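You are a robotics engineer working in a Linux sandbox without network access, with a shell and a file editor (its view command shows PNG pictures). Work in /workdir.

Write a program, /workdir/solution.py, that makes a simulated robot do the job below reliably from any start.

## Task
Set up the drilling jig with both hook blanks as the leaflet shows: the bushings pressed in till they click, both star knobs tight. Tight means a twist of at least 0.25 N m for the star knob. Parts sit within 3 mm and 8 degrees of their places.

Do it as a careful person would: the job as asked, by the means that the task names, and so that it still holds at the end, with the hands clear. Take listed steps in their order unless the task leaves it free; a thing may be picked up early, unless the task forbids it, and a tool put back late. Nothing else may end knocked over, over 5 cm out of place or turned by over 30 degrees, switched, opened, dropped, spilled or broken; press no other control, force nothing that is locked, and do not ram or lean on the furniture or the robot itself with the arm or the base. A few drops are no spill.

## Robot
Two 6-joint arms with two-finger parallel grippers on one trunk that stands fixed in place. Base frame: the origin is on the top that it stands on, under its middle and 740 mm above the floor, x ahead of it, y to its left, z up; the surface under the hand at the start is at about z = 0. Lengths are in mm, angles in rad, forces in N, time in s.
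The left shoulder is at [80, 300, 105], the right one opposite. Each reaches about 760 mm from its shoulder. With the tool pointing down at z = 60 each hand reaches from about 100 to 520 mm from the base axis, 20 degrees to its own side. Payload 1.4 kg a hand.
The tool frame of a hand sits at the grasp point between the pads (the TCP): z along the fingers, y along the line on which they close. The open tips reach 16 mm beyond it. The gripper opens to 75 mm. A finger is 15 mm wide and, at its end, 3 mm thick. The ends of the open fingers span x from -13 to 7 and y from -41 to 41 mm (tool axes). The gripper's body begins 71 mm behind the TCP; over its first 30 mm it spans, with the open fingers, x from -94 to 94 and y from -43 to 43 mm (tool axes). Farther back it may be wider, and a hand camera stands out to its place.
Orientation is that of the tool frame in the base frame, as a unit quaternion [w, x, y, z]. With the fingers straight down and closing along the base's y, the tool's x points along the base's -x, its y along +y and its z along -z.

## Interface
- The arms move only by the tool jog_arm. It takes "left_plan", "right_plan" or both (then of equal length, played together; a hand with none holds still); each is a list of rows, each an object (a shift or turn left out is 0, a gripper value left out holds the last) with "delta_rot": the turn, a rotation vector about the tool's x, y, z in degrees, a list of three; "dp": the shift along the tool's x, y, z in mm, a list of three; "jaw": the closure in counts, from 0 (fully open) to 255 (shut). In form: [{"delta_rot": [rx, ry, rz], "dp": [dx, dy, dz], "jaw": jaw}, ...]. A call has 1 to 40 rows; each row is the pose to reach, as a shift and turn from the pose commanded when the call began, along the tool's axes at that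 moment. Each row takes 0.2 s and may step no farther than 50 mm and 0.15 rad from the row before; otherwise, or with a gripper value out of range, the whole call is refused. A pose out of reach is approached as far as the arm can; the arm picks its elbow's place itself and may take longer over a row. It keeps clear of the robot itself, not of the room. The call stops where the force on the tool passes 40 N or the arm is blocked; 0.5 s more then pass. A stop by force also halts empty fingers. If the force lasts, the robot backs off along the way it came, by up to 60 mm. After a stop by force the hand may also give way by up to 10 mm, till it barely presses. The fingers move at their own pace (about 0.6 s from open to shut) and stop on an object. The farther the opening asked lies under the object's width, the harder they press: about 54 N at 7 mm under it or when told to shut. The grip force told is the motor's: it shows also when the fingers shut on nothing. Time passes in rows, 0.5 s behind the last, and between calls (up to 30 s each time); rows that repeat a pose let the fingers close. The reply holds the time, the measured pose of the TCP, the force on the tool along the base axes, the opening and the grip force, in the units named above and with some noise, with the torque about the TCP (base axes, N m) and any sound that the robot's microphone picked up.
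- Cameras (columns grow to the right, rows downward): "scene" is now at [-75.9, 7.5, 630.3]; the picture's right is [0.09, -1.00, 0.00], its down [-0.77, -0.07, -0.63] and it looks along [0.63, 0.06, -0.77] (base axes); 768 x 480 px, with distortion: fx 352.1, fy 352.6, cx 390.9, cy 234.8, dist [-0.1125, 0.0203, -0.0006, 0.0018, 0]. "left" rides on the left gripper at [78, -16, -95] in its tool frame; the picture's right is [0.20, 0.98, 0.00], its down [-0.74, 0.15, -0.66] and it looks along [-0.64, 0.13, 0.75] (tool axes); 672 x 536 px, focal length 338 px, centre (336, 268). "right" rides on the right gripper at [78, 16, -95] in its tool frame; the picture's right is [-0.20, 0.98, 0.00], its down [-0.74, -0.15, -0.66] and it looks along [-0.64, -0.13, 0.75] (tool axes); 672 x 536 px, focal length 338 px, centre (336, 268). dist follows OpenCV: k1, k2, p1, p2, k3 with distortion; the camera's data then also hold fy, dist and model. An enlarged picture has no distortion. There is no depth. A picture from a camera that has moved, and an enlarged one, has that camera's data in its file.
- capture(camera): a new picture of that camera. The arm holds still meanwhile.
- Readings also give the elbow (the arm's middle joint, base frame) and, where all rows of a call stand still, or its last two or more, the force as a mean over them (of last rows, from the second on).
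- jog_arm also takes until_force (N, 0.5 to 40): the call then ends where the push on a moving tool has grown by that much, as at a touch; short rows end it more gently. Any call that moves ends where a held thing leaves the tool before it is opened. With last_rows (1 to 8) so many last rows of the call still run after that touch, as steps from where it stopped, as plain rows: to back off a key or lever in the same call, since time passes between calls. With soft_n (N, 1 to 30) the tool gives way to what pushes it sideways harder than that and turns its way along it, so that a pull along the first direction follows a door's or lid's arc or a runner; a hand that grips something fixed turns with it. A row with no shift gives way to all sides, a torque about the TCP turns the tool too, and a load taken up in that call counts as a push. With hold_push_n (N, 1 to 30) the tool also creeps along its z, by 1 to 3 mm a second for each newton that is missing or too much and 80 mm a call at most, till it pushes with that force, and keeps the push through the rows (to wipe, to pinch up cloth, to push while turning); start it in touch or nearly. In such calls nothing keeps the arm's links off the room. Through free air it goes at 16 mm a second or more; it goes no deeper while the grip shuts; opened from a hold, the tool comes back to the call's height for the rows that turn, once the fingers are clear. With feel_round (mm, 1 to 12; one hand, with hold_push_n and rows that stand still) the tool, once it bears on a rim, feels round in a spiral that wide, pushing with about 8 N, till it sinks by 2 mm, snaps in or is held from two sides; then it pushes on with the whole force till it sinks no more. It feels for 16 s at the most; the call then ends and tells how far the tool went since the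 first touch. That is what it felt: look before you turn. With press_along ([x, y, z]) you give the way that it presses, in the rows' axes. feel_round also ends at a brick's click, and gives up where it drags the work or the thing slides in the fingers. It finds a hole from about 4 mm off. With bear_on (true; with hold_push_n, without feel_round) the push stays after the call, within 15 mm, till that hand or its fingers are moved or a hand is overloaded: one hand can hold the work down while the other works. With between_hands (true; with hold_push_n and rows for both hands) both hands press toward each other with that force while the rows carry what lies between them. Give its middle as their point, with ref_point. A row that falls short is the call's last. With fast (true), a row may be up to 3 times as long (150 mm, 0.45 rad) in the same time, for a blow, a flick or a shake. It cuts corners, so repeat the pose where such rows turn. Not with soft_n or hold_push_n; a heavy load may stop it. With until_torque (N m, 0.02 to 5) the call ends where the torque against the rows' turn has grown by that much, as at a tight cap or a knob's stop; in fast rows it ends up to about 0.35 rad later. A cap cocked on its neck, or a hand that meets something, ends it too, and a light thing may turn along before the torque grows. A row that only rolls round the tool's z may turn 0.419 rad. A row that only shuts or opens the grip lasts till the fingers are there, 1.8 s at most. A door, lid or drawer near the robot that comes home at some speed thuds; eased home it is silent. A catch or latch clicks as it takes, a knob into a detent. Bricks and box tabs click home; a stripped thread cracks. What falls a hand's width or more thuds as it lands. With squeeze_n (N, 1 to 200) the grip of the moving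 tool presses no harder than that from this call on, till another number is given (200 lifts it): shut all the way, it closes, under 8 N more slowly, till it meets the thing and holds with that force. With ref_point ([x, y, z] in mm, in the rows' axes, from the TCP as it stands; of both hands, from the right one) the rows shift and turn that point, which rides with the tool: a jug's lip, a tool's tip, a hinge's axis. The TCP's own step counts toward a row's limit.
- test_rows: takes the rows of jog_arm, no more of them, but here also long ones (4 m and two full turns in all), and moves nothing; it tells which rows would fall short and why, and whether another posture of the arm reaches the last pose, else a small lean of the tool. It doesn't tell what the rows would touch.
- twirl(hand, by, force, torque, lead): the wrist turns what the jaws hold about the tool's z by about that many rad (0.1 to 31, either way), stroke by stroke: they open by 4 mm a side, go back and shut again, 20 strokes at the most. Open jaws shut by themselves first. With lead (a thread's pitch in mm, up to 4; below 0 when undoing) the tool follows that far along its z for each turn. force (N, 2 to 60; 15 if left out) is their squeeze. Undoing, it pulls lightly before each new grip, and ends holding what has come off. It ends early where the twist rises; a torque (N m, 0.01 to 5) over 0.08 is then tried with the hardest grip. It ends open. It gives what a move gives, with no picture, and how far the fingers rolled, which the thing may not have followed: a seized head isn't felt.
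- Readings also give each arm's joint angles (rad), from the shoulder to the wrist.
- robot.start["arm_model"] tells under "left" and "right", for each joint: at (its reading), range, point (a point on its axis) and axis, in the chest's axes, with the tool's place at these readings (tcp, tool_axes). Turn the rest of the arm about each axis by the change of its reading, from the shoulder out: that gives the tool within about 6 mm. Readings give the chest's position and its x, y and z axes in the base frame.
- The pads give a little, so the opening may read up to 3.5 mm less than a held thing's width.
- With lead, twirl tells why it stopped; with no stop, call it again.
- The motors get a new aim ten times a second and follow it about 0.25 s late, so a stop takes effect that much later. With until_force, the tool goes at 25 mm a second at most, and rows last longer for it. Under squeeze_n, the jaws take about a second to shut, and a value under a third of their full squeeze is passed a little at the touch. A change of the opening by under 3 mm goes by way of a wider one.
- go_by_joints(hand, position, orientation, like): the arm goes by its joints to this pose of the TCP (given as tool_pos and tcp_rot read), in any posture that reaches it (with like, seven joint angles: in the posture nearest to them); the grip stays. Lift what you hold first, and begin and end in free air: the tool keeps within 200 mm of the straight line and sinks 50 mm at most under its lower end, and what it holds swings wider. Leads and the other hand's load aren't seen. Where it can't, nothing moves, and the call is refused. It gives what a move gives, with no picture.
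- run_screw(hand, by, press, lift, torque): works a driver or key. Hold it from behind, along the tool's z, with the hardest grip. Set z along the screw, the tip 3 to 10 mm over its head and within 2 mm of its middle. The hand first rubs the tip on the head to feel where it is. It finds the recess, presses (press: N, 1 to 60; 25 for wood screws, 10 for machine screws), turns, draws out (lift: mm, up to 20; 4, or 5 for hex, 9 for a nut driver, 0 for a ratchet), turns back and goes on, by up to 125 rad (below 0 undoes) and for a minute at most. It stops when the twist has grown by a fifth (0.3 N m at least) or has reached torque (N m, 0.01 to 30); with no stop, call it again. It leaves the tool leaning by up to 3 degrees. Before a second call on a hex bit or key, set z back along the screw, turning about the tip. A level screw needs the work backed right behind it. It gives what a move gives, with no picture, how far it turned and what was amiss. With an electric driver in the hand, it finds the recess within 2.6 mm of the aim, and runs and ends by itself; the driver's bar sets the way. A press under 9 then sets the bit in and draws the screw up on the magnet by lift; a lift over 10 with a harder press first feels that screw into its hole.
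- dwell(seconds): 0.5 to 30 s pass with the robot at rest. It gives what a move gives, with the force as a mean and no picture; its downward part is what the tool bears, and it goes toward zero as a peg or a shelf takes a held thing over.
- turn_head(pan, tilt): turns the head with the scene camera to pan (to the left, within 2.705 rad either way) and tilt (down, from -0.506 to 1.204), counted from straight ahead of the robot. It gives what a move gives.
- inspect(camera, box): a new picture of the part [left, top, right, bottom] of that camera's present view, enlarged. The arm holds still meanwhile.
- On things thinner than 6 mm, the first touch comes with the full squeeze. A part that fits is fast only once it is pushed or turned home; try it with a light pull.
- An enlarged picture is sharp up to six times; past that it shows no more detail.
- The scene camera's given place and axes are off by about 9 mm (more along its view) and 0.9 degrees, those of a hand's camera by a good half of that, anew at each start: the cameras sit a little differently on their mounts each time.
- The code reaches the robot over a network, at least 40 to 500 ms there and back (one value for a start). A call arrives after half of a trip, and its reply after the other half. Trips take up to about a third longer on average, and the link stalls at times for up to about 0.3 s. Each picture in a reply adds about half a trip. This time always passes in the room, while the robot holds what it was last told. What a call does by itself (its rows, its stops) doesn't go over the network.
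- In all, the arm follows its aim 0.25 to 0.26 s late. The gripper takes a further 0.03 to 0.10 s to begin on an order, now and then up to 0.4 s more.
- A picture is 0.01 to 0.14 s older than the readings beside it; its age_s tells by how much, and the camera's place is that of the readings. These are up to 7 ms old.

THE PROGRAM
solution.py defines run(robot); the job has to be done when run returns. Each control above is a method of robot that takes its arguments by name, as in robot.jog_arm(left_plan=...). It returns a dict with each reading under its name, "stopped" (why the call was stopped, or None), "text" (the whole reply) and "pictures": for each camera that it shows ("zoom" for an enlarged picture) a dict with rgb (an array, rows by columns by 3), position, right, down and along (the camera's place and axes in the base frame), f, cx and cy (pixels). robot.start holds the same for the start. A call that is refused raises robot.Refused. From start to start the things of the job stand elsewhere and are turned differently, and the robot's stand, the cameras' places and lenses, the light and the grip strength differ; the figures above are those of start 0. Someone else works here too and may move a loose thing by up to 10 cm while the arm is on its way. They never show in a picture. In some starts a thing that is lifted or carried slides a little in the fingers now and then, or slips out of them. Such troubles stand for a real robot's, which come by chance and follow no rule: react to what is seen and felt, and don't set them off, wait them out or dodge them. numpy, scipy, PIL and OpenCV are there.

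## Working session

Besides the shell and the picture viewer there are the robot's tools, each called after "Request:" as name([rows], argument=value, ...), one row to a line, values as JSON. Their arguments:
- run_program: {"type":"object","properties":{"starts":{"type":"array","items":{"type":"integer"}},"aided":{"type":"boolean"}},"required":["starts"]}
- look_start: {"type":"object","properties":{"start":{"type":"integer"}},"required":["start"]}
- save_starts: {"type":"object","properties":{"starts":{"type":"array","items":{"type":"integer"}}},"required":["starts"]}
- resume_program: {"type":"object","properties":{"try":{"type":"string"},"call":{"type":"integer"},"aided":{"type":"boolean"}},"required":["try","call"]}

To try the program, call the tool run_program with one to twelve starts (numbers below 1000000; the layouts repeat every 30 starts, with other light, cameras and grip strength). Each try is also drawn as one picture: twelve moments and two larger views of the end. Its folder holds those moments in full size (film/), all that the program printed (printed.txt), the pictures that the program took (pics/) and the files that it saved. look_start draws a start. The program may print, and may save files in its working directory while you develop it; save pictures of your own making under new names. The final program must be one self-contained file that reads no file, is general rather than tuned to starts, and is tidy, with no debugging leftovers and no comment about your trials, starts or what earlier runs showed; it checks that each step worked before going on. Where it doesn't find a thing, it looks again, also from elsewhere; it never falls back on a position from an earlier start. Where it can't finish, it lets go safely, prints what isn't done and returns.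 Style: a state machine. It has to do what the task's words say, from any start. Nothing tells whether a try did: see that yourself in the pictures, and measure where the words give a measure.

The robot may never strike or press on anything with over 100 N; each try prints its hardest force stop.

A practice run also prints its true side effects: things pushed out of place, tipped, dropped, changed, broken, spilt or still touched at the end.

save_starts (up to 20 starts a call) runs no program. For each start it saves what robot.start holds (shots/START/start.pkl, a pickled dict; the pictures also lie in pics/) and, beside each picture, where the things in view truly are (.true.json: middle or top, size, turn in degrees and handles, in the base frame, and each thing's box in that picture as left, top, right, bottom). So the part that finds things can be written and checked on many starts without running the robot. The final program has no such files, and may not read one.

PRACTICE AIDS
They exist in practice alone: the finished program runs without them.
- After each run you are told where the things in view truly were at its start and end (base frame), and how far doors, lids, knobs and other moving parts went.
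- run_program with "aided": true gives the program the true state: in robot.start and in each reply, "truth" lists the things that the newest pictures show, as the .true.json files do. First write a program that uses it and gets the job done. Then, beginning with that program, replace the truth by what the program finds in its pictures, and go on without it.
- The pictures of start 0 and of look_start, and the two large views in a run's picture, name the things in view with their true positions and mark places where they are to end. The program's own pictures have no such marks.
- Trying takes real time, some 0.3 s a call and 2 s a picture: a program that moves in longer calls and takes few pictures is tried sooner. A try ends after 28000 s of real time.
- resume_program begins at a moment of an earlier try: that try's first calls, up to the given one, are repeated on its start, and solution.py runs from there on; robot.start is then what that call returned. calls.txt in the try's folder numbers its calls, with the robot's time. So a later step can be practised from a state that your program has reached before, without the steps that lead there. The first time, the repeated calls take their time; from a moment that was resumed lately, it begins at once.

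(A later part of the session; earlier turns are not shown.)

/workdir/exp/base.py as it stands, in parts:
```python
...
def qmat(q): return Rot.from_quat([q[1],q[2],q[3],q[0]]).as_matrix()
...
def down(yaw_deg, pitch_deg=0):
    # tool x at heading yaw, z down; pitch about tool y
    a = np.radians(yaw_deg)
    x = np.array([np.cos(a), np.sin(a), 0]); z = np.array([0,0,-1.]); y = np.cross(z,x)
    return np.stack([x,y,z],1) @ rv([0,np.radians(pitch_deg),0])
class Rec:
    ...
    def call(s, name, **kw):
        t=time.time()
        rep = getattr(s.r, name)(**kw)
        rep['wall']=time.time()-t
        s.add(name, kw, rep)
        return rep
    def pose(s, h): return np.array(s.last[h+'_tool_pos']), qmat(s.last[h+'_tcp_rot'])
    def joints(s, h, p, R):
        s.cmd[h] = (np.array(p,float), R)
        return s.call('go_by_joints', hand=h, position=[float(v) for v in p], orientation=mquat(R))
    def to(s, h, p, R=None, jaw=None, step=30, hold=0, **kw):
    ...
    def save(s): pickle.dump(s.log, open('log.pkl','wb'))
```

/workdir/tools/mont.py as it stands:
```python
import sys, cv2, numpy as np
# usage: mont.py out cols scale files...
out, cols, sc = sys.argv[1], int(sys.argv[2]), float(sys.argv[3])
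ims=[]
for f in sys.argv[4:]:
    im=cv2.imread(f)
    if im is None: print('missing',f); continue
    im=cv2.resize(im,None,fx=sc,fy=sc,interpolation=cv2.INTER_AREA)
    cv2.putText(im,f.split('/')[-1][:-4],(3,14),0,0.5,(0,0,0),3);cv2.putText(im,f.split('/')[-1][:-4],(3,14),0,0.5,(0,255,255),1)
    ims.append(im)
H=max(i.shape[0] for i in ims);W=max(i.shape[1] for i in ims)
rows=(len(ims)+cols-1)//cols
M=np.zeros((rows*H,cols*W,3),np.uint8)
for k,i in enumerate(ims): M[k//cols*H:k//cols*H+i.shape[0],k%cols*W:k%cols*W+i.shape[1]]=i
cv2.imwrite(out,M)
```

View /workdir/view/a.png

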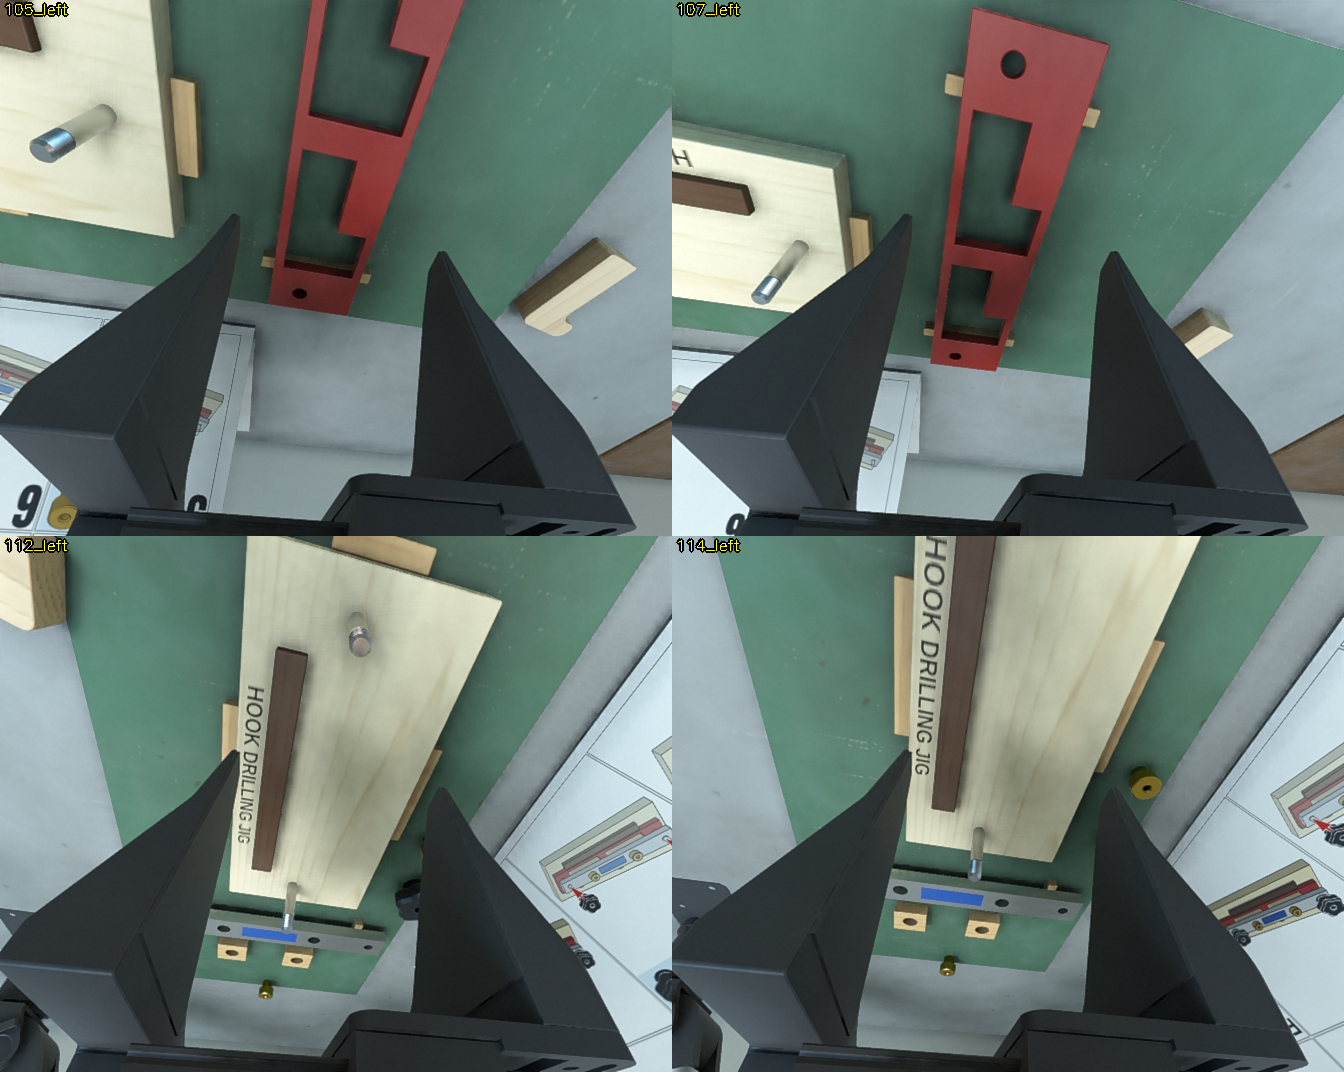

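View /workdir/view/b.png

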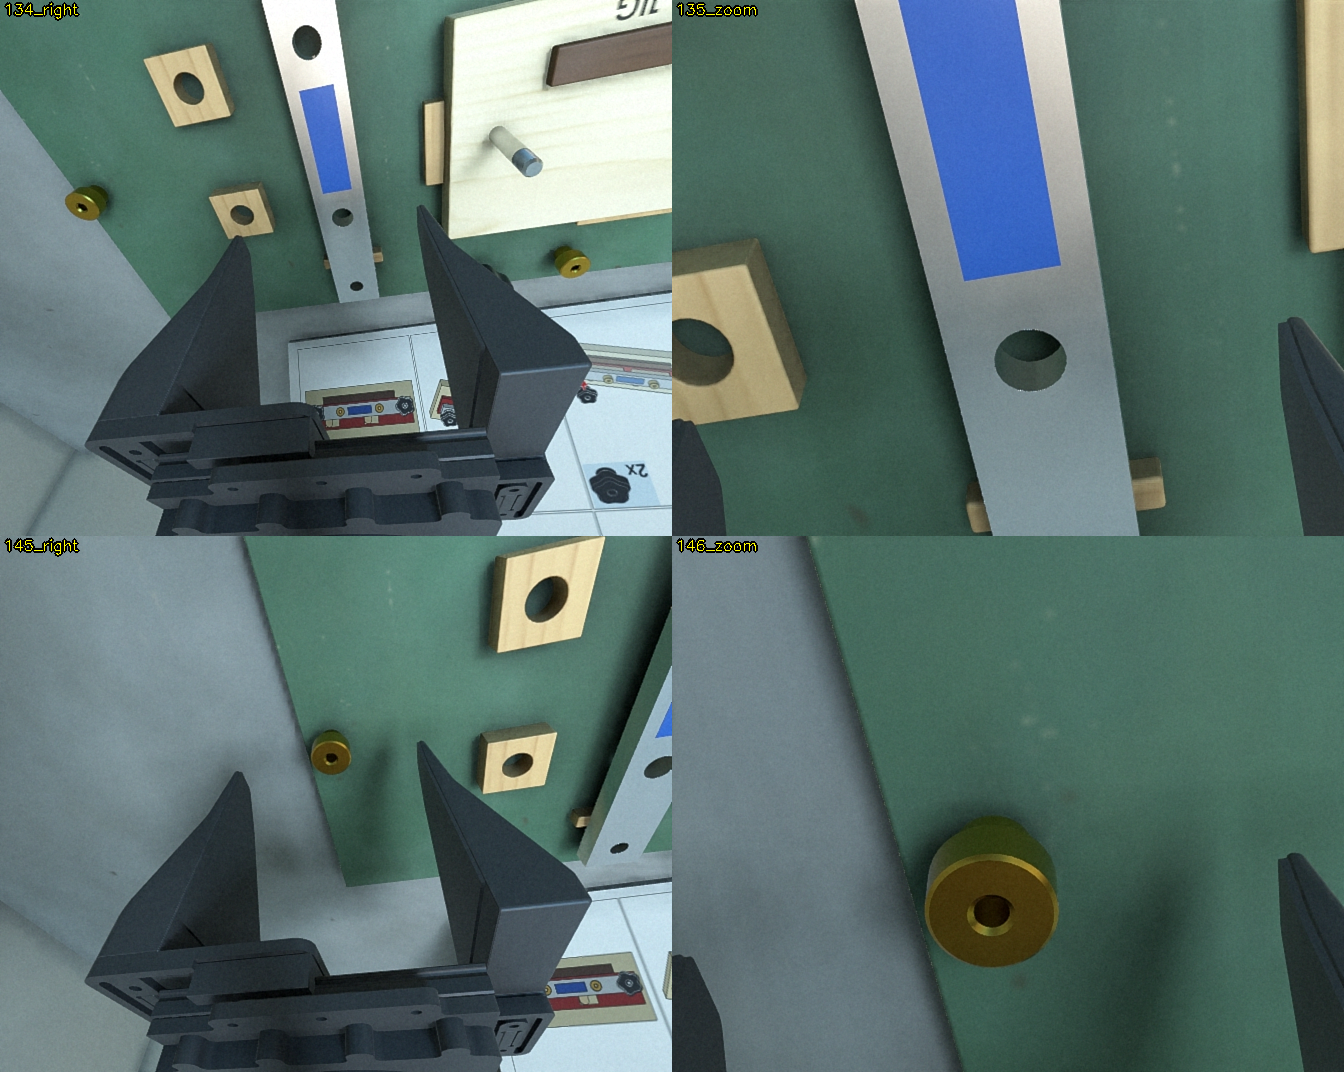

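View /workdir/view/c.png

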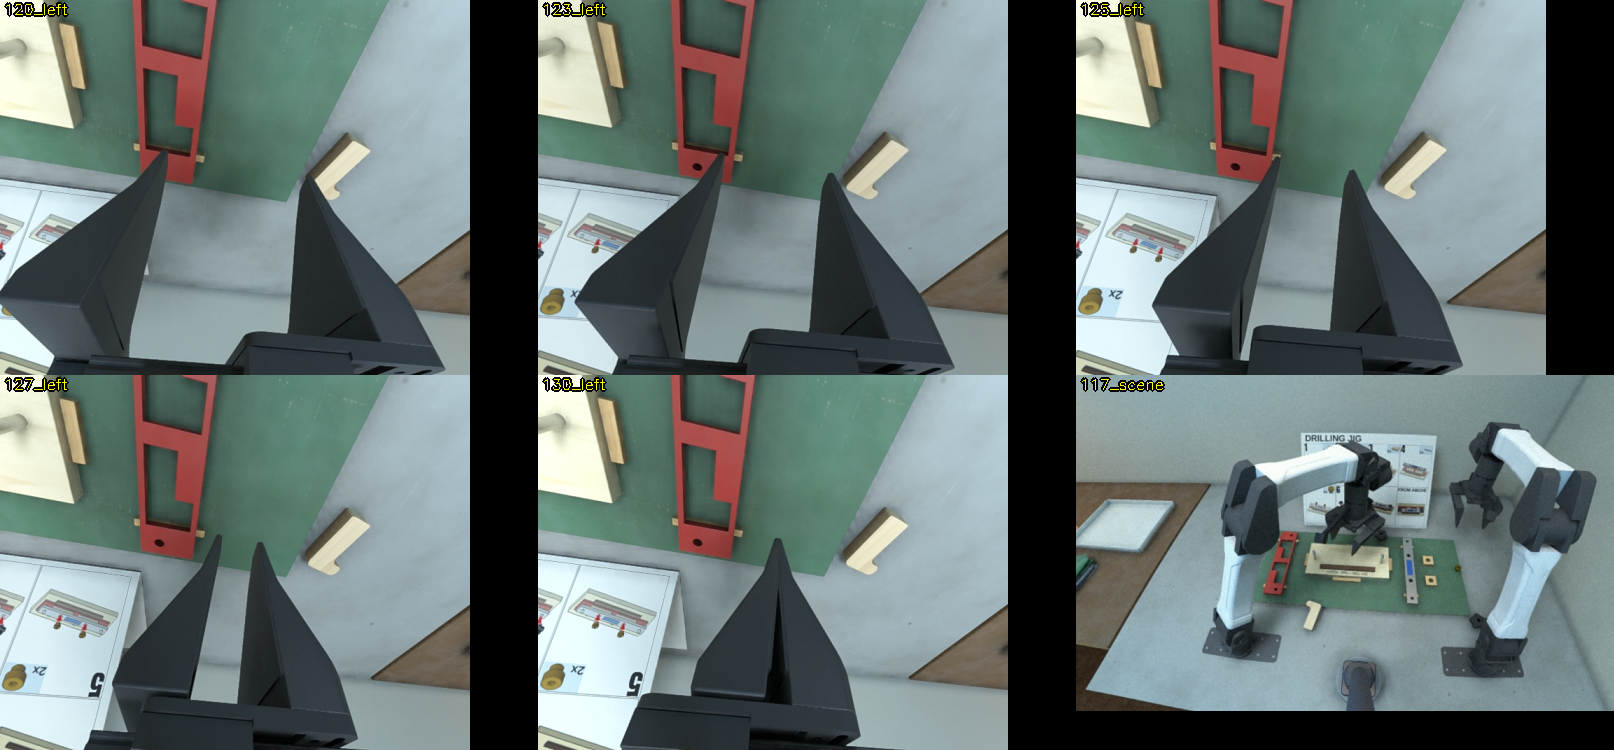

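```bash
cd /workdir
cat > tools/kincheck.py <<'EOF'
import pickle, numpy as np
from scipy.spatial.transform import Rotation as Rot
from scipy.optimize import least_squares
np.set_printoptions(precision=3,suppress=True,linewidth=160)
for s in range(0,20,3):
    st=pickle.load(open(f'shots/{s}/start.pkl','rb'))
    print(s, st['chest position'], st['chest axes'], st['arm_model']['left']['point'][0], [ (k,p['f'],p['cx'],p['cy']) for k,p in st['pictures'].items()])
    for h in ('left','right'):
        R=Rot.from_quat(np.roll(st[h+'_tcp_rot'],-1)).as_matrix(); p=st['pictures'][h]
        print('   ',h,R.T@(p['position']-st[h+'_tool_pos']), R.T@p['right'], R.T@p['down'],R.T@p['along'])
st=pickle.load(open('shots/0/start.pkl','rb'))
# model at zero configuration
for h in ('left','right'):
    m=st['arm_model'][h]
    P=np.array(m['point']);A=np.array(m['axis']);t=np.array(m['tcp']);X=np.array(m['tool_axes']).T
    q0=np.array([0,0,0,np.pi/2,np.pi/2,np.pi/2,0]); dq=q0-np.array(m['at'])
    R=np.eye(3);o=np.zeros(3)
    for i in range(7):
        print(h,i,R@P[i]+o,R@A[i])
        if i==2: continue
        r=Rot.from_rotvec(A[i]/np.linalg.norm(A[i])*dq[i]).as_matrix()
        o=o+R@(P[i]-r@P[i]);R=R@r
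    print(R@t+o);print(R@X)
EOF
python3 tools/kincheck.py
```

```text
0 [0.1, -0.1, 105.1] [[1.0, 0.0, 0.0], [0.0, 1.0, 0.0], [0.0, 0.0, 1.0]] [60.0, 300.0, -40.9] [('scene', 352.1, 390.9, 234.8), ('right', 337.6, 336.0, 268.0), ('left', 337.6, 336.0, 268.0)]
    left [ 77.08  -15.362 -95.318] [0.202 0.979 0.002] [-0.738  0.154 -0.657] [-0.644  0.131  0.754]
    right [ 77.096  14.853 -93.976] [-0.203  0.979  0.003] [-0.739 -0.151 -0.657] [-0.643 -0.135  0.754]
3 [0.2, -0.1, 105.0] [[1.0, 0.0, 0.0], [0.0, 1.0, 0.0], [0.0, 0.0, 1.0]] [60.0, 300.0, -40.9] [('scene', 376.8, 390.9, 234.8), ('right', 337.6, 336.0, 268.0), ('left', 337.6, 336.0, 268.0)]
    left [ 78.385 -16.858 -95.514] [ 0.203  0.979 -0.001] [-0.739  0.153 -0.656] [-0.643  0.134  0.754]
    right [ 78.101  16.81  -94.433] [-0.202  0.979 -0.001] [-0.738 -0.153 -0.657] [-0.644 -0.132  0.754]
6 [0.0, 0.0, 105.0] [[1.0, 0.0, 0.0], [0.0, 1.0, 0.0], [0.0, 0.0, 1.0]] [60.0, 300.0, -40.9] [('scene', 419.0, 390.9, 234.8), ('right', 337.6, 336.0, 268.0), ('left', 337.6, 336.0, 268.0)]
    left [ 78.186 -16.857 -95.213] [ 0.203  0.979 -0.   ] [-0.739  0.153 -0.656] [-0.642  0.133  0.755]
    right [ 78.626  16.991 -94.013] [-0.202  0.979  0.   ] [-0.739 -0.152 -0.656] [-0.643 -0.133  0.754]
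9 [0.1, -0.0, 104.9] [[1.0, 0.0, 0.0], [0.0, 1.0, 0.0], [0.0, 0.0, 1.0]] [60.0, 300.0, -40.9] [('scene', 363.9, 390.9, 234.8), ('right', 337.6, 336.0, 268.0), ('left', 337.6, 336.0, 268.0)]
    left [ 78.594 -16.456 -95.475] [ 0.202  0.979 -0.   ] [-0.74   0.152 -0.656] [-0.642  0.133  0.755]
    right [ 78.293  17.35  -94.11 ] [-0.203  0.979  0.001] [-0.738 -0.152 -0.657] [-0.643 -0.134  0.754]
12 [0.1, 0.3, 105.1] [[1.0, 0.0, 0.0], [0.0, 1.0, 0.0], [0.0, 0.0, 1.0]] [60.0, 300.0, -40.9] [('scene', 449.4, 390.9, 234.8), ('right', 337.6, 336.0, 268.0), ('left', 337.6, 336.0, 268.0)]
    left [ 77.961 -15.459 -95.108] [ 0.201  0.98  -0.   ] [-0.738  0.152 -0.657] [-0.644  0.133  0.754]
    right [ 76.711  16.145 -94.389] [-0.204  0.979  0.003] [-0.739 -0.152 -0.656] [-0.642 -0.136  0.755]
15 [0.0, -0.1, 104.9] [[1.0, 0.0, 0.0], [0.0, 1.0, 0.0], [0.0, 0.0, 1.0]] [60.0, 300.0, -40.9] [('scene', 402.3, 390.9, 234.8), ('right', 337.6, 336.0, 268.0), ('left', 337.6, 336.0, 268.0)]
    left [ 78.601 -15.053 -95.142] [ 0.201  0.98  -0.   ] [-0.738  0.152 -0.657] [-0.644  0.132  0.754]
    right [ 76.62   16.78  -94.119] [-0.203  0.979  0.001] [-0.739 -0.153 -0.656] [-0.642 -0.134  0.755]
18 [-0.0, 0.2, 105.0] [[1.0, 0.0, 0.0], [0.0, 1.0, 0.0], [0.0, 0.0, 1.0]] [60.0, 300.0, -40.9] [('scene', 431.8, 390.9, 234.8), ('right', 337.6, 336.0, 268.0), ('left', 337.6, 336.0, 268.0)]
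    left [ 77.491 -15.47  -95.405] [ 0.205  0.979 -0.001] [-0.739  0.154 -0.656] [-0.642  0.135  0.755]
    right [ 77.097  15.455 -94.172] [-0.203  0.979  0.001] [-0.739 -0.153 -0.656] [-0.642 -0.133  0.755]
left 0 [ 60.  300.  -40.9] [ 0.  0. -1.]
left 1 [ 80.    300.012   0.   ] [0. 1. 0.]
left 2 [ 80.    300.012   0.   ] [0. 0. 0.]
left 3 [ 80.011 299.929 264.043] [ 0.  1. -0.]
left 4 [325.009 299.933 324.075] [ 0.  1. -0.]
left 5 [364.487 299.955 250.002] [ 1. -0.  0.]
left 6 [325.033 300.038 214.774] [-0.  0.  1.]
[280.965 300.034  83.76 ]
[[-1.  0.  0.]
 [ 0.  1. -0.]
 [ 0. -0. -1.]]
right 0 [  60.  -300.   -40.9] [0. 0. 1.]
right 1 [  80.    -299.984    0.   ] [-0.  1.  0.]
right 2 [  80.    -299.984    0.   ] [0. 0. 0.]
right 3 [  79.942 -299.95   264.063] [-0.  1.  0.]
right 4 [ 324.968 -300.001  324.051] [-0.  1. -0.]
right 5 [ 364.493 -299.968  250.049] [-1. -0.  0.]
right 6 [ 325.014 -300.007  214.749] [-0.  0. -1.]
[ 280.951 -299.979   83.666]
[[-1. -0. -0.]
 [-0.  1.  0.]
 [ 0. -0. -1.]]
```

```bash
cd /workdir; cat > exp/kin.py <<'EOF'
SIDE = {'left': 1, 'right': -1}
QLO = np.array([-2.583, -1.536, 0.035, -1.536, 0.035, -2.059]); QHI = np.array([3.019, 2.059, 3.054, 1.536, 3.107, 2.059])
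def Rx(a): c,s=np.cos(a),np.sin(a); return np.array([[1,0,0],[0,c,-s],[0,s,c]])
def Ry(a): c,s=np.cos(a),np.sin(a); return np.array([[c,0,s],[0,1,0],[-s,0,c]])
def Rz(a): c,s=np.cos(a),np.sin(a); return np.array([[c,-s,0],[s,c,0],[0,0,1]])
def fk(h,q,full=False):
    s=SIDE[h]; o=np.array([60.,300*s,105]); R=Rz(-s*q[0]); pts=[o.copy()]; ax=[np.array([0,0,-s*1.])]
    o=o+R@[20,0,0]; pts.append(o); ax.append(R[:,1]); R=R@Ry(q[1])
    o=o+R@[0,0,264]; pts.append(o); ax.append(R[:,1]); R=R@Ry(q[2]-np.pi/2)
    o=o+R@[245,0,60]; pts.append(o); ax.append(R[:,1]); R=R@Ry(q[3]-np.pi/2)
    o=o+R@[0,0,-74]; pts.append(o); ax.append(s*R[:,0]); R=R@Rx(s*(q[4]-np.pi/2))
    pts.append(o); ax.append(s*R[:,2]); R=R@Rz(s*q[5])
    o=o+R@[-44,0,-166.3]; R=R@np.diag([-1,1,-1])
    return (o,R,np.array(pts),np.array(ax)) if full else (o,R)
def ik(h,p,R):
    s=SIDE[h]; w=np.asarray(p)-R@[44,0,166.3]-[60,300*s,105]
    a=np.arctan2(w[1],w[0]); M=Rz(-a)@R@np.diag([-1,1,-1])
    pitch=np.arctan2(M[0,2],M[2,2]); roll=-np.arcsin(np.clip(M[1,2],-1,1)); spin=np.arctan2(M[1,0],M[1,1])
    r=np.hypot(w[0],w[1])-20+74*np.sin(pitch); z=w[2]+74*np.cos(pitch)
    L=np.hypot(245,60); d=np.hypot(r,z); c=(d*d-264**2-L*L)/(2*264*L)
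    if abs(c)>1: return None
    e=np.arccos(c); q2=np.arctan2(r,z)-np.arctan2(L*np.sin(e),264+L*np.cos(e)); q3=e+np.arctan2(60,245)
    return np.array([-s*a,q2,q3,pitch+np.pi-q2-q3,np.pi/2+s*roll,s*spin])
def feas(h,p,R,m=0.05):
    q=ik(h,p,R)
    return q is not None and bool(np.all(q>QLO+m)&np.all(q<QHI-m)) and q[2]>0.5
EOF
cat > /tmp/t.py <<'EOF'
exec(open('exp/base.py').read()); exec(open('exp/kin.py').read())
np.set_printoptions(precision=3,suppress=True,linewidth=160)
L=pickle.load(open('runs/003_start0/log.pkl','rb')); last={}
for n,kw,r,c in L:
    last.update(r)
    if n in('capture',) and kw['camera']!='scene':
        h=kw['camera']; p=r['pictures'][h]; R=qmat(last[h+'_tcp_rot']); t=np.array(last[h+'_tool_pos'])
        q=np.delete(last[h+'_joint angles'],2); pf,Rf=fk(h,q)
        print(h,R.T@(p['position']-t),Rf.T@(p['position']-pf), R.T@p['along'],'fk',pf-t,np.degrees(Rot.from_matrix(Rf@R.T).as_rotvec()),'ik',ik(h,t,R)-q)
# reach map
for pitch in (0,-10,-20,-30):
  for z in (20,60,100,140):
    out=[]
    for roll in (0,60,90):
        ok=[r for r in range(60,700,5) if feas('left',[60+r,300,z],Ry(np.radians(pitch))@down(180-roll))]
        out.append((min(ok),max(ok)) if ok else None)
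    print(pitch,z,out)
EOF
python3 /tmp/t.py
```

```text
left [ 77.275 -15.329 -95.461] [ 77.249 -15.561 -95.393] [-0.643  0.132  0.754] fk [0.021 0.232 0.106] [ 0.046 -0.019 -0.057] ik [ 0.     0.     0.    -0.    -0.001  0.001]
left [ 77.522 -15.401 -95.46 ] [ 77.478 -15.404 -95.721] [-0.644  0.132  0.753] fk [-0.125  0.188 -0.296] [0.065 0.039 0.057] ik [ 0.    -0.    -0.001  0.    -0.001 -0.001]
left [ 77.01  -15.434 -95.31 ] [ 76.784 -15.355 -95.255] [-0.644  0.132  0.754] fk [-0.129  0.01   0.149] [ 0.007 -0.068  0.057] ik [-0.     0.002 -0.001  0.001 -0.001 -0.001]
left [ 78.414 -15.522 -95.259] [ 78.281 -15.456 -95.339] [-0.645  0.135  0.752] fk [ 0.041  0.181 -0.101] [0.013 0.016 0.099] ik [ 0.001 -0.    -0.     0.     0.    -0.001]
left [ 78.323 -15.157 -95.29 ] [ 78.38  -15.178 -95.238] [-0.645  0.134  0.752] fk [-0.173 -0.134  0.086] [-0.043  0.099 -0.021] ik [ 0.    -0.001  0.001 -0.001  0.002  0.001]
left [ 77.533 -14.789 -95.234] [ 77.719 -15.375 -95.25 ] [-0.645  0.132  0.753] fk [0.606 0.24  0.079] [-0.025 -0.067 -0.038] ik [ 0.001 -0.     0.001  0.001 -0.     0.002]
left [ 77.131 -15.265 -95.262] [ 77.425 -15.306 -95.443] [-0.644  0.131  0.754] fk [ 0.239  0.044 -0.225] [-0.046  0.023  0.057] ik [ 0.001 -0.001  0.001  0.     0.001 -0.   ]
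left [ 77.01  -15.32  -95.116] [ 77.163 -15.427 -95.381] [-0.643  0.132  0.754] fk [ 0.115  0.033 -0.308] [-0.046  0.023  0.   ] ik [ 0.001 -0.001 -0.     0.001  0.001  0.001]
left [ 77.11  -15.42  -95.117] [ 77.125 -15.428 -95.234] [-0.644  0.132  0.754] fk [ 0.167 -0.067 -0.006] [-0.046 -0.091  0.   ] ik [ 0.     0.001 -0.001  0.001  0.001  0.   ]
left [ 76.91  -15.62  -95.017] [ 77.159 -15.428 -95.259] [-0.643  0.132  0.755] fk [ 0.02  -0.267 -0.44 ] [-0.046  0.138  0.   ] ik [-0.    -0.002  0.    -0.001  0.001 -0.   ]
left [ 76.81  -15.62  -95.017] [ 77.235 -15.329 -94.892] [-0.643  0.132  0.755] fk [ 0.386 -0.367  0.081] [-0.046  0.023  0.   ] ik [-0.001 -0.002  0.002 -0.001  0.001 -0.001]
right [ 77.571  15.004 -93.484] [ 77.272  14.963 -93.613] [-0.643 -0.136  0.754] fk [-0.357  0.123 -0.189] [-0.045  0.053  0.115] ik [-0.001 -0.    -0.    -0.    -0.     0.001]
right [ 77.787  14.962 -93.557] [ 77.516  14.987 -93.561] [-0.643 -0.135  0.754] fk [-0.471 -0.013 -0.17 ] [-0.04   0.131  0.058] ik [-0.001 -0.001 -0.    -0.001  0.001  0.   ]
right [ 77.16   14.993 -94.095] [ 76.952  14.94  -94.237] [-0.643 -0.133  0.754] fk [-0.465  0.286 -0.394] [-0.     0.186  0.172] ik [-0.001 -0.002 -0.    -0.001  0.     0.002]
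right [ 77.97   14.738 -93.887] [ 77.86   14.97  -93.988] [-0.644 -0.134  0.754] fk [-0.05  -0.075 -0.094] [ 0.007 -0.005  0.12 ] ik [-0.     0.    -0.001  0.001  0.     0.002]
right [ 77.58   15.305 -93.93 ] [ 77.679  15.562 -93.318] [-0.642 -0.135  0.755] fk [ 0.212 -0.365  0.621] [-0.062 -0.016 -0.04 ] ik [ 0.001 -0.     0.003 -0.003 -0.001 -0.   ]
right [ 78.63   15.581 -93.461] [ 78.666  15.321 -93.437] [-0.641 -0.135  0.756] fk [-0.323 -0.018 -0.158] [-0.112  0.069  0.003] ik [-0.001 -0.001  0.001 -0.002 -0.001 -0.001]
0 20 [(60, 460), (60, 480), (60, 500)]
0 60 [(60, 435), (60, 455), (60, 475)]
0 100 [(60, 400), (65, 420), (85, 440)]
0 140 [(110, 340), (125, 360), (145, 380)]
-10 20 [(60, 500), (60, 525), (60, 545)]
-10 60 [(60, 485), (60, 510), (60, 530)]
-10 100 [(60, 465), (60, 490), (75, 515)]
-10 140 [(85, 430), (100, 455), (115, 480)]
-20 20 [(60, 545), (60, 570), (60, 590)]
-20 60 [(60, 530), (60, 555), (65, 575)]
-20 100 [(60, 515), (65, 535), (85, 560)]
-20 140 [(70, 490), (90, 515), (105, 540)]
-30 20 [(60, 590), (60, 610), (60, 635)]
-30 60 [(60, 575), (70, 600), (85, 620)]
-30 100 [(60, 560), (80, 580), (100, 605)]
-30 140 [(60, 535), (95, 560), (110, 585)]
```

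```bash
cd /workdir; cat > exp/e2.py <<'EOF'
def glide(r,h,p,R,jaw=None,**kw):
    p0,R0=r.cmd[h]; q0=ik(h,p0,R0); q1=ik(h,p,R)
    n=1
    while True:
        P=[fk(h,q0+(q1-q0)*k/n) for k in range(n+1)]
        if all(np.linalg.norm(a[0]-b[0])<45 and Rot.from_matrix(a[1].T@b[1]).magnitude()<0.14 for a,b in zip(P,P[1:])): break
        n+=1
    rows=[{'dp':(R0.T@(a-p0)).tolist(),'delta_rot':np.degrees(Rot.from_matrix(R0.T@b).as_rotvec()).tolist()} for a,b in P[1:]]
    if jaw is not None:
        for x in rows: x['jaw']=jaw
    r.cmd[h]=(np.array(p,float),R)
    rep=r.call('jog_arm',**{h+'_plan':rows},**kw)
    if 'reach' in rep['text'] or rep['stopped']: print('!!',rep['stopped'],[l for l in rep['text'].split('\n') if 'reach' in l])
    return rep
def aimed(h,target,dist,heading,pitch,roll=0):
    R=down(heading,0)@Ry(np.radians(pitch))@Rx(np.radians(roll))
    al=np.array([-.643,.133*SIDE[h],.754]); al=al+0.25*np.array([.739,-.152*SIDE[h],.657]); al/=np.linalg.norm(al)
    return np.array(target)-R@(al*dist)-R@[78,-16*SIDE[h],-95],R
def run(robot):
    r=Rec(robot); rng=np.random.default_rng(1)
    T={}
    for o in robot.start['truth']: T.setdefault(o['name'],[]).append(np.array(o['centre']))
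    jig=T['jig base'][0]
    try:
        for h in ('left','right'):
            r.joints(h,[330,300*SIDE[h],130],down(180))
        for b in ([0,0,768,480],):
            r.call('inspect',camera='scene',box=b)
        for h in ('left','right'):
            s=SIDE[h]; n=0
            while n<22:
                tgt=jig+[rng.uniform(-60,40),s*rng.uniform(-20,220),-10]
                p,R=aimed(h,tgt,rng.uniform(190,280),180-s*rng.uniform(-60,130),rng.uniform(-20,25),rng.uniform(-15,15))
                if not feas(h,p,R,0.1) or p[2]<115 or p[0]>jig[0]+70 or p[1]*s<-60: continue
                glide(r,h,p,R); r.call('capture',camera=h); n+=1
            glide(r,h,[330,300*s,130],down(180))
            for jaw in (0,60,120,180,255):
                r.to(h,[330,300*s,130],jaw=jaw,hold=2); r.call('capture',camera=h)
            r.to(h,[330,300*s,130],jaw=0,hold=2)
    finally:
        r.save()
EOF
cat exp/base.py exp/kin.py exp/e2.py > solution.py
```

```text
(no output)
```

Request:
run_program(starts=[0,8,13], aided=true)

```text
start 0: the program ran to its end; ended at 140 s after 115 calls; force stops 0; side effects: none; picture: runs/004_start0/film.png
truly, at the start (base frame, mm): red nest plate middle [308.0, 248.0, 23.0], turned 0.0 degrees; guide bar middle [308.0, -132.0, 24.0], turned 0.0 degrees; hook blank middle [148.0, 134.0, 16.0], turned -14.0 degrees; hook blank middle [379.0, 426.0, 10.0], turned -16.0 degrees; drill bushing middle [318.0, -278.0, 20.0], turned 8.0 degrees; star knob middle [158.0, -303.0, 13.0], turned 145.0 degrees; drill bushing middle [415.0, 9.0, 20.0], turned -135.0 degrees; star knob middle [426.0, -50.0, 24.0], turned -115.0 degrees; jig base middle [323.0, 48.0, 41.0], turned -90.0 degrees; jig build board middle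 [308.0, 48.0, 11.0], turned -90.0 degrees; drilling jig leaflet middle [577.0, 6.0, 133.0], turned -88.0 degrees
truly, at the end (base frame, mm): red nest plate middle [308.0, 248.0, 23.0], turned 0.0 degrees; guide bar middle [308.0, -132.0, 24.0], turned 0.0 degrees; hook blank middle [148.0, 134.0, 16.0], turned -14.0 degrees; hook blank middle [379.0, 426.0, 10.0], turned -16.0 degrees; drill bushing middle [318.0, -278.0, 20.0], turned 8.0 degrees; star knob middle [158.0, -303.0, 13.0], turned 145.0 degrees; drill bushing middle [415.0, 9.0, 20.0], turned -135.0 degrees; star knob middle [426.0, -50.0, 24.0], turned -115.0 degrees; jig base middle [323.0, 48.0, 41.0], turned -90.0 degrees; jig build board middle [308.0, 48.0, 11.0], turned -90.0 degrees; drilling jig leaflet middle [577.0, 6.0, 133.0], turned -88.0 degrees

start 8: the program ran to its end; ended at 131 s after 115 calls; force stops 0; side effects: none; picture: runs/004_start8/film.png
truly, at the start (base frame, mm): red nest plate middle [358.0, 248.0, 23.0], turned 0.0 degrees; guide bar middle [358.0, -132.0, 24.0], turned 0.0 degrees; hook blank middle [234.0, 337.0, 21.0], turned -18.0 degrees; hook blank middle [342.0, 359.0, 21.0], turned -129.0 degrees; drill bushing middle [259.0, -257.0, 20.0], turned 53.0 degrees; star knob middle [325.0, -287.0, 24.0], turned -103.0 degrees; drill bushing middle [200.0, -232.0, 9.0], turned 67.0 degrees; star knob middle [212.0, -45.0, 13.0], turned 136.0 degrees; jig base middle [373.0, 48.0, 41.0], turned -90.0 degrees; jig build board middle [358.0, 48.0, 11.0], turned -90.0 degrees; drilling jig leaflet middle [624.0, 65.0, 133.0], turned -91.0 degrees
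truly, at the end (base frame, mm): red nest plate middle [358.0, 248.0, 23.0], turned 0.0 degrees; guide bar middle [358.0, -132.0, 24.0], turned 0.0 degrees; hook blank middle [234.0, 337.0, 21.0], turned -18.0 degrees; hook blank middle [342.0, 359.0, 21.0], turned -129.0 degrees; drill bushing middle [259.0, -257.0, 20.0], turned 53.0 degrees; star knob middle [325.0, -287.0, 24.0], turned -103.0 degrees; drill bushing middle [200.0, -232.0, 9.0], turned 67.0 degrees; star knob middle [212.0, -45.0, 13.0], turned 136.0 degrees; jig base middle [373.0, 48.0, 41.0], turned -90.0 degrees; jig build board middle [358.0, 48.0, 11.0], turned -90.0 degrees; drilling jig leaflet middle [624.0, 65.0, 133.0], turned -91.0 degrees

start 13: the program ran to its end; ended at 126 s after 115 calls; force stops 0; side effects: none; picture: runs/004_start13/film.png
truly, at the start (base frame, mm): red nest plate middle [308.0, 198.0, 23.0], turned 0.0 degrees; guide bar middle [308.0, -182.0, 24.0], turned 0.0 degrees; hook blank middle [154.0, 240.0, 10.0], turned -104.0 degrees; hook blank middle [414.0, 354.0, 16.0], turned -34.0 degrees; drill bushing middle [469.0, -329.0, 9.0], turned -45.0 degrees; star knob middle [188.0, -329.0, 24.0], turned 137.0 degrees; drill bushing middle [429.0, 41.0, 20.0], turned 100.0 degrees; star knob middle [212.0, -48.0, 24.0], turned -55.0 degrees; drilling jig leaflet middle [568.0, -67.0, 133.0], turned -94.0 degrees; jig base middle [323.0, -2.0, 41.0], turned -90.0 degrees; jig build board middle [308.0, -2.0, 11.0], turned -90.0 degrees
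truly, at the end (base frame, mm): red nest plate middle [308.0, 198.0, 23.0], turned 0.0 degrees; guide bar middle [308.0, -182.0, 24.0], turned 0.0 degrees; hook blank middle [154.0, 240.0, 10.0], turned -104.0 degrees; hook blank middle [414.0, 354.0, 16.0], turned -34.0 degrees; drill bushing middle [469.0, -329.0, 9.0], turned -45.0 degrees; star knob middle [188.0, -329.0, 24.0], turned 137.0 degrees; drill bushing middle [429.0, 41.0, 20.0], turned 100.0 degrees; star knob middle [212.0, -48.0, 24.0], turned -55.0 degrees; jig base middle [323.0, -2.0, 41.0], turned -90.0 degrees; jig build board middle [308.0, -2.0, 11.0], turned -90.0 degrees; drilling jig leaflet middle [568.0, -67.0, 133.0], turned -94.0 degrees
```

```bash
cd /workdir; ls runs
```

```text
001_start0
003_start0
004_start0
004_start13
004_start8
```

```bash
cd /workdir
python3 - <<'EOF'
s=open('exp/e2.py').read()
open('exp/util.py','w').write(s[:s.index('def run(')])
EOF
cat > exp/e3.py <<'EOF'
def zoom_at(r,h,pt,size):
    pic=r.call('capture',camera=h)['pictures'][h]
    return pic
def blob_zoom(r,h,pic,pt,half):
    d=np.array(pt)-pic['position']; z=d@pic['along']
    u=pic['cx']+pic['f']*(d@pic['right'])/z; v=pic['cy']+pic['f']*(d@pic['down'])/z
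    w=pic['f']*half/z+25
    u=np.clip(u,w,672-w); v=np.clip(v,w*.8,536-w*.8)
    r.call('inspect',camera=h,box=[int(u-w),int(v-w*.8),int(u+w),int(v+w*.8)])
def run(robot):
    r=Rec(robot); rng=np.random.default_rng(2)
    T={}
    for o in robot.start['truth']: T.setdefault(o['name'],[]).append(np.array(o['centre']))
    jig=T['jig base'][0]
    try:
        for h in ('left','right'):
            r.joints(h,[330,300*SIDE[h],130],down(180))
        def views(h,tgt,dist,half,pitches,zmin=75):
            s=SIDE[h]
            for pit in pitches:
                for _ in range(300):
                    p,R=aimed(h,tgt,dist*rng.uniform(1,1.35),rng.uniform(0,360),pit,rng.uniform(-5,5))
                    hi=p*[1,1,0]+[0,0,max(p[2],120)]
                    if feas(h,p,R,0.08) and feas(h,hi,R,0.08) and p[2]>zmin and p[0]<jig[0]+90 and p[1]*s>-70 and np.hypot(p[0]-60,p[1]-300*s)>200: break
                else: print('none',h,tgt,pit); continue
                glide(r,h,hi,R); glide(r,h,p,R)
                pic=r.call('capture',camera=h)['pictures'][h]; blob_zoom(r,h,pic,tgt,half)
                glide(r,h,hi,R)
        views('left',T['hook blank'][0],170,40,(20,0,-25),60)
        views('left',T['red nest plate'][0]+[-50,0,0],170,55,(20,0,0),60)
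        views('left',T['red nest plate'][0]+[50,0,0],170,55,(20,0),60)
        views('left',jig+[-10,100,10],190,25,(0,-25),95)
        glide(r,'left',[330,300,130],down(180))
        views('right',T['drill bushing'][0],160,12,(20,0,-30),60)
        views('right',T['star knob'][0],160,22,(20,0,-30),60)
        views('right',T['guide bar'][0]+[-70,0,0],170,45,(20,0),60)
        views('right',T['guide bar'][0]+[70,0,0],170,45,(20,0),60)
        glide(r,'right',[330,-300,130],down(180))
        for hd in (180,90):
            glide(r,'left',[300,100,140],down(hd))
            for jaw in (0,200):
                r.to('left',[300,100,140],jaw=jaw,hold=2)
                p,R=aimed('right',[310,100,200],330,270,-45)
                print(p,feas('right',p,R))
                glide(r,'right',p,R); r.call('capture',camera='right')
                r.call('inspect',camera='right',box=[186,60,486,300])
    finally:
        r.save()
EOF
cat exp/base.py exp/kin.py exp/util.py exp/e3.py > solution.py; python3 -c "
exec(open('solution.py').read())
p,R=aimed('right',[310,100,200],330,270,-45);print(p,R,ik('right',p,R),feas('right',p,R))"
```

```text
[295.58175408 -89.32386229 292.12777484] [[-1.29893408e-16 -1.00000000e+00  1.29893408e-16]
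 [-7.07106781e-01  1.83697020e-16  7.07106781e-01]
 [-7.07106781e-01  0.00000000e+00 -7.07106781e-01]] [ 0.48516436  0.0170901   1.21054196  1.47759041  0.89501711 -0.93014092] True
```

Request:
run_program(starts=[8,12], aided=true)

```text
start 8: the program ran to its end; ended at 113 s after 107 calls; force stops 0; side effects: none; picture: runs/005_start8/film.png
truly, at the start (base frame, mm): red nest plate middle [358.0, 248.0, 23.0], turned 0.0 degrees; guide bar middle [358.0, -132.0, 24.0], turned 0.0 degrees; hook blank middle [234.0, 337.0, 21.0], turned -18.0 degrees; hook blank middle [342.0, 359.0, 21.0], turned -129.0 degrees; drill bushing middle [259.0, -257.0, 20.0], turned 53.0 degrees; star knob middle [325.0, -287.0, 24.0], turned -103.0 degrees; drill bushing middle [200.0, -232.0, 9.0], turned 67.0 degrees; star knob middle [212.0, -45.0, 13.0], turned 136.0 degrees; jig base middle [373.0, 48.0, 41.0], turned -90.0 degrees; jig build board middle [358.0, 48.0, 11.0], turned -90.0 degrees; drilling jig leaflet middle [624.0, 65.0, 133.0], turned -91.0 degrees
truly, at the end (base frame, mm): red nest plate middle [358.0, 248.0, 23.0], turned 0.0 degrees; guide bar middle [358.0, -132.0, 24.0], turned 0.0 degrees; hook blank middle [234.0, 337.0, 21.0], turned -18.0 degrees; hook blank middle [342.0, 359.0, 21.0], turned -129.0 degrees; drill bushing middle [259.0, -257.0, 20.0], turned 53.0 degrees; star knob middle [325.0, -287.0, 24.0], turned -103.0 degrees; drill bushing middle [200.0, -232.0, 9.0], turned 67.0 degrees; star knob middle [212.0, -45.0, 13.0], turned 136.0 degrees; jig base middle [373.0, 48.0, 41.0], turned -90.0 degrees; jig build board middle [358.0, 48.0, 11.0], turned -90.0 degrees; drilling jig leaflet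 middle [624.0, 65.0, 133.0], turned -91.0 degrees
none left [234. 337.  21.] 20
none left [234. 337.  21.] 0
none left [234. 337.  21.] -25
[295.58175408 -89.32386229 292.12777484] True
[295.58175408 -89.32386229 292.12777484] True
[295.58175408 -89.32386229 292.12777484] True
[295.58175408 -89.32386229 292.12777484] True

start 12: the program ran to its end; ended at 139 s after 112 calls; force stops 0; side effects: none; picture: runs/005_start12/film.png
truly, at the start (base frame, mm): red nest plate middle [358.0, 348.0, 23.0], turned 0.0 degrees; guide bar middle [358.0, -32.0, 24.0], turned 0.0 degrees; hook blank middle [239.0, 260.0, 21.0], turned -33.0 degrees; hook blank middle [395.0, 484.0, 21.0], turned -62.0 degrees; drill bushing middle [203.0, -155.0, 9.0], turned -171.0 degrees; star knob middle [260.0, 68.0, 24.0], turned -131.0 degrees; drill bushing middle [316.0, -148.0, 20.0], turned -144.0 degrees; star knob middle [337.0, -246.0, 13.0], turned -158.0 degrees; jig base middle [373.0, 148.0, 41.0], turned -90.0 degrees; jig build board middle [358.0, 148.0, 11.0], turned -90.0 degrees; drilling jig leaflet middle [615.0, 162.0, 133.0], turned -91.0 degrees
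truly, at the end (base frame, mm): red nest plate middle [358.0, 348.0, 23.0], turned 0.0 degrees; guide bar middle [358.0, -32.0, 24.0], turned 0.0 degrees; hook blank middle [239.0, 260.0, 21.0], turned -33.0 degrees; drill bushing middle [203.0, -155.0, 9.0], turned -171.0 degrees; star knob middle [260.0, 68.0, 24.0], turned -131.0 degrees; drill bushing middle [316.0, -148.0, 20.0], turned -144.0 degrees; star knob middle [337.0, -246.0, 13.0], turned -158.0 degrees; jig base middle [373.0, 148.0, 41.0], turned -90.0 degrees; jig build board middle [358.0, 148.0, 11.0], turned -90.0 degrees; drilling jig leaflet middle [615.0, 162.0, 133.0], turned -91.0 degrees
none left [239. 260.  21.] 20
none left [239. 260.  21.] -25
[295.58175408 -89.32386229 292.12777484] True
[295.58175408 -89.32386229 292.12777484] True
[295.58175408 -89.32386229 292.12777484] True
[295.58175408 -89.32386229 292.12777484] True
```

```bash
cd /workdir; ls runs/005_start8/pics/*.png | xargs -n1 basename | tr '\n' ' '; Z=($(ls runs/005_start8/pics/*zoom.png)); python3 tools/mont.py view/a.png 3 0.75 ${Z[@]:5:8} ${Z[13]};  python3 tools/mont.py view/b.png 2 1 ${Z[-4]} ${Z[-1]}; Z=($(ls runs/005_start12/pics/*zoom.png));  python3 tools/mont.py view/c.png 2 1 ${Z[0]} ${Z[1]}
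```

```text
000_left.png 000_right.png 000_scene.png 006_left.png 007_zoom.png 012_left.png 013_zoom.png 018_left.png 019_zoom.png 023_left.png 024_zoom.png 029_left.png 030_zoom.png 035_left.png 036_zoom.png 040_left.png 041_zoom.png 048_right.png 049_zoom.png 053_right.png 054_zoom.png 060_right.png 061_zoom.png 066_right.png 067_zoom.png 071_right.png 072_zoom.png 078_right.png 079_zoom.png 083_right.png 084_zoom.png 090_right.png 091_zoom.png 096_right.png 097_zoom.png 102_right.png 103_zoom.png 110_right.png 111_zoom.png 115_right.png 116_zoom.png 121_right.png 122_zoom.png 125_right.png 126_zoom.png 
```

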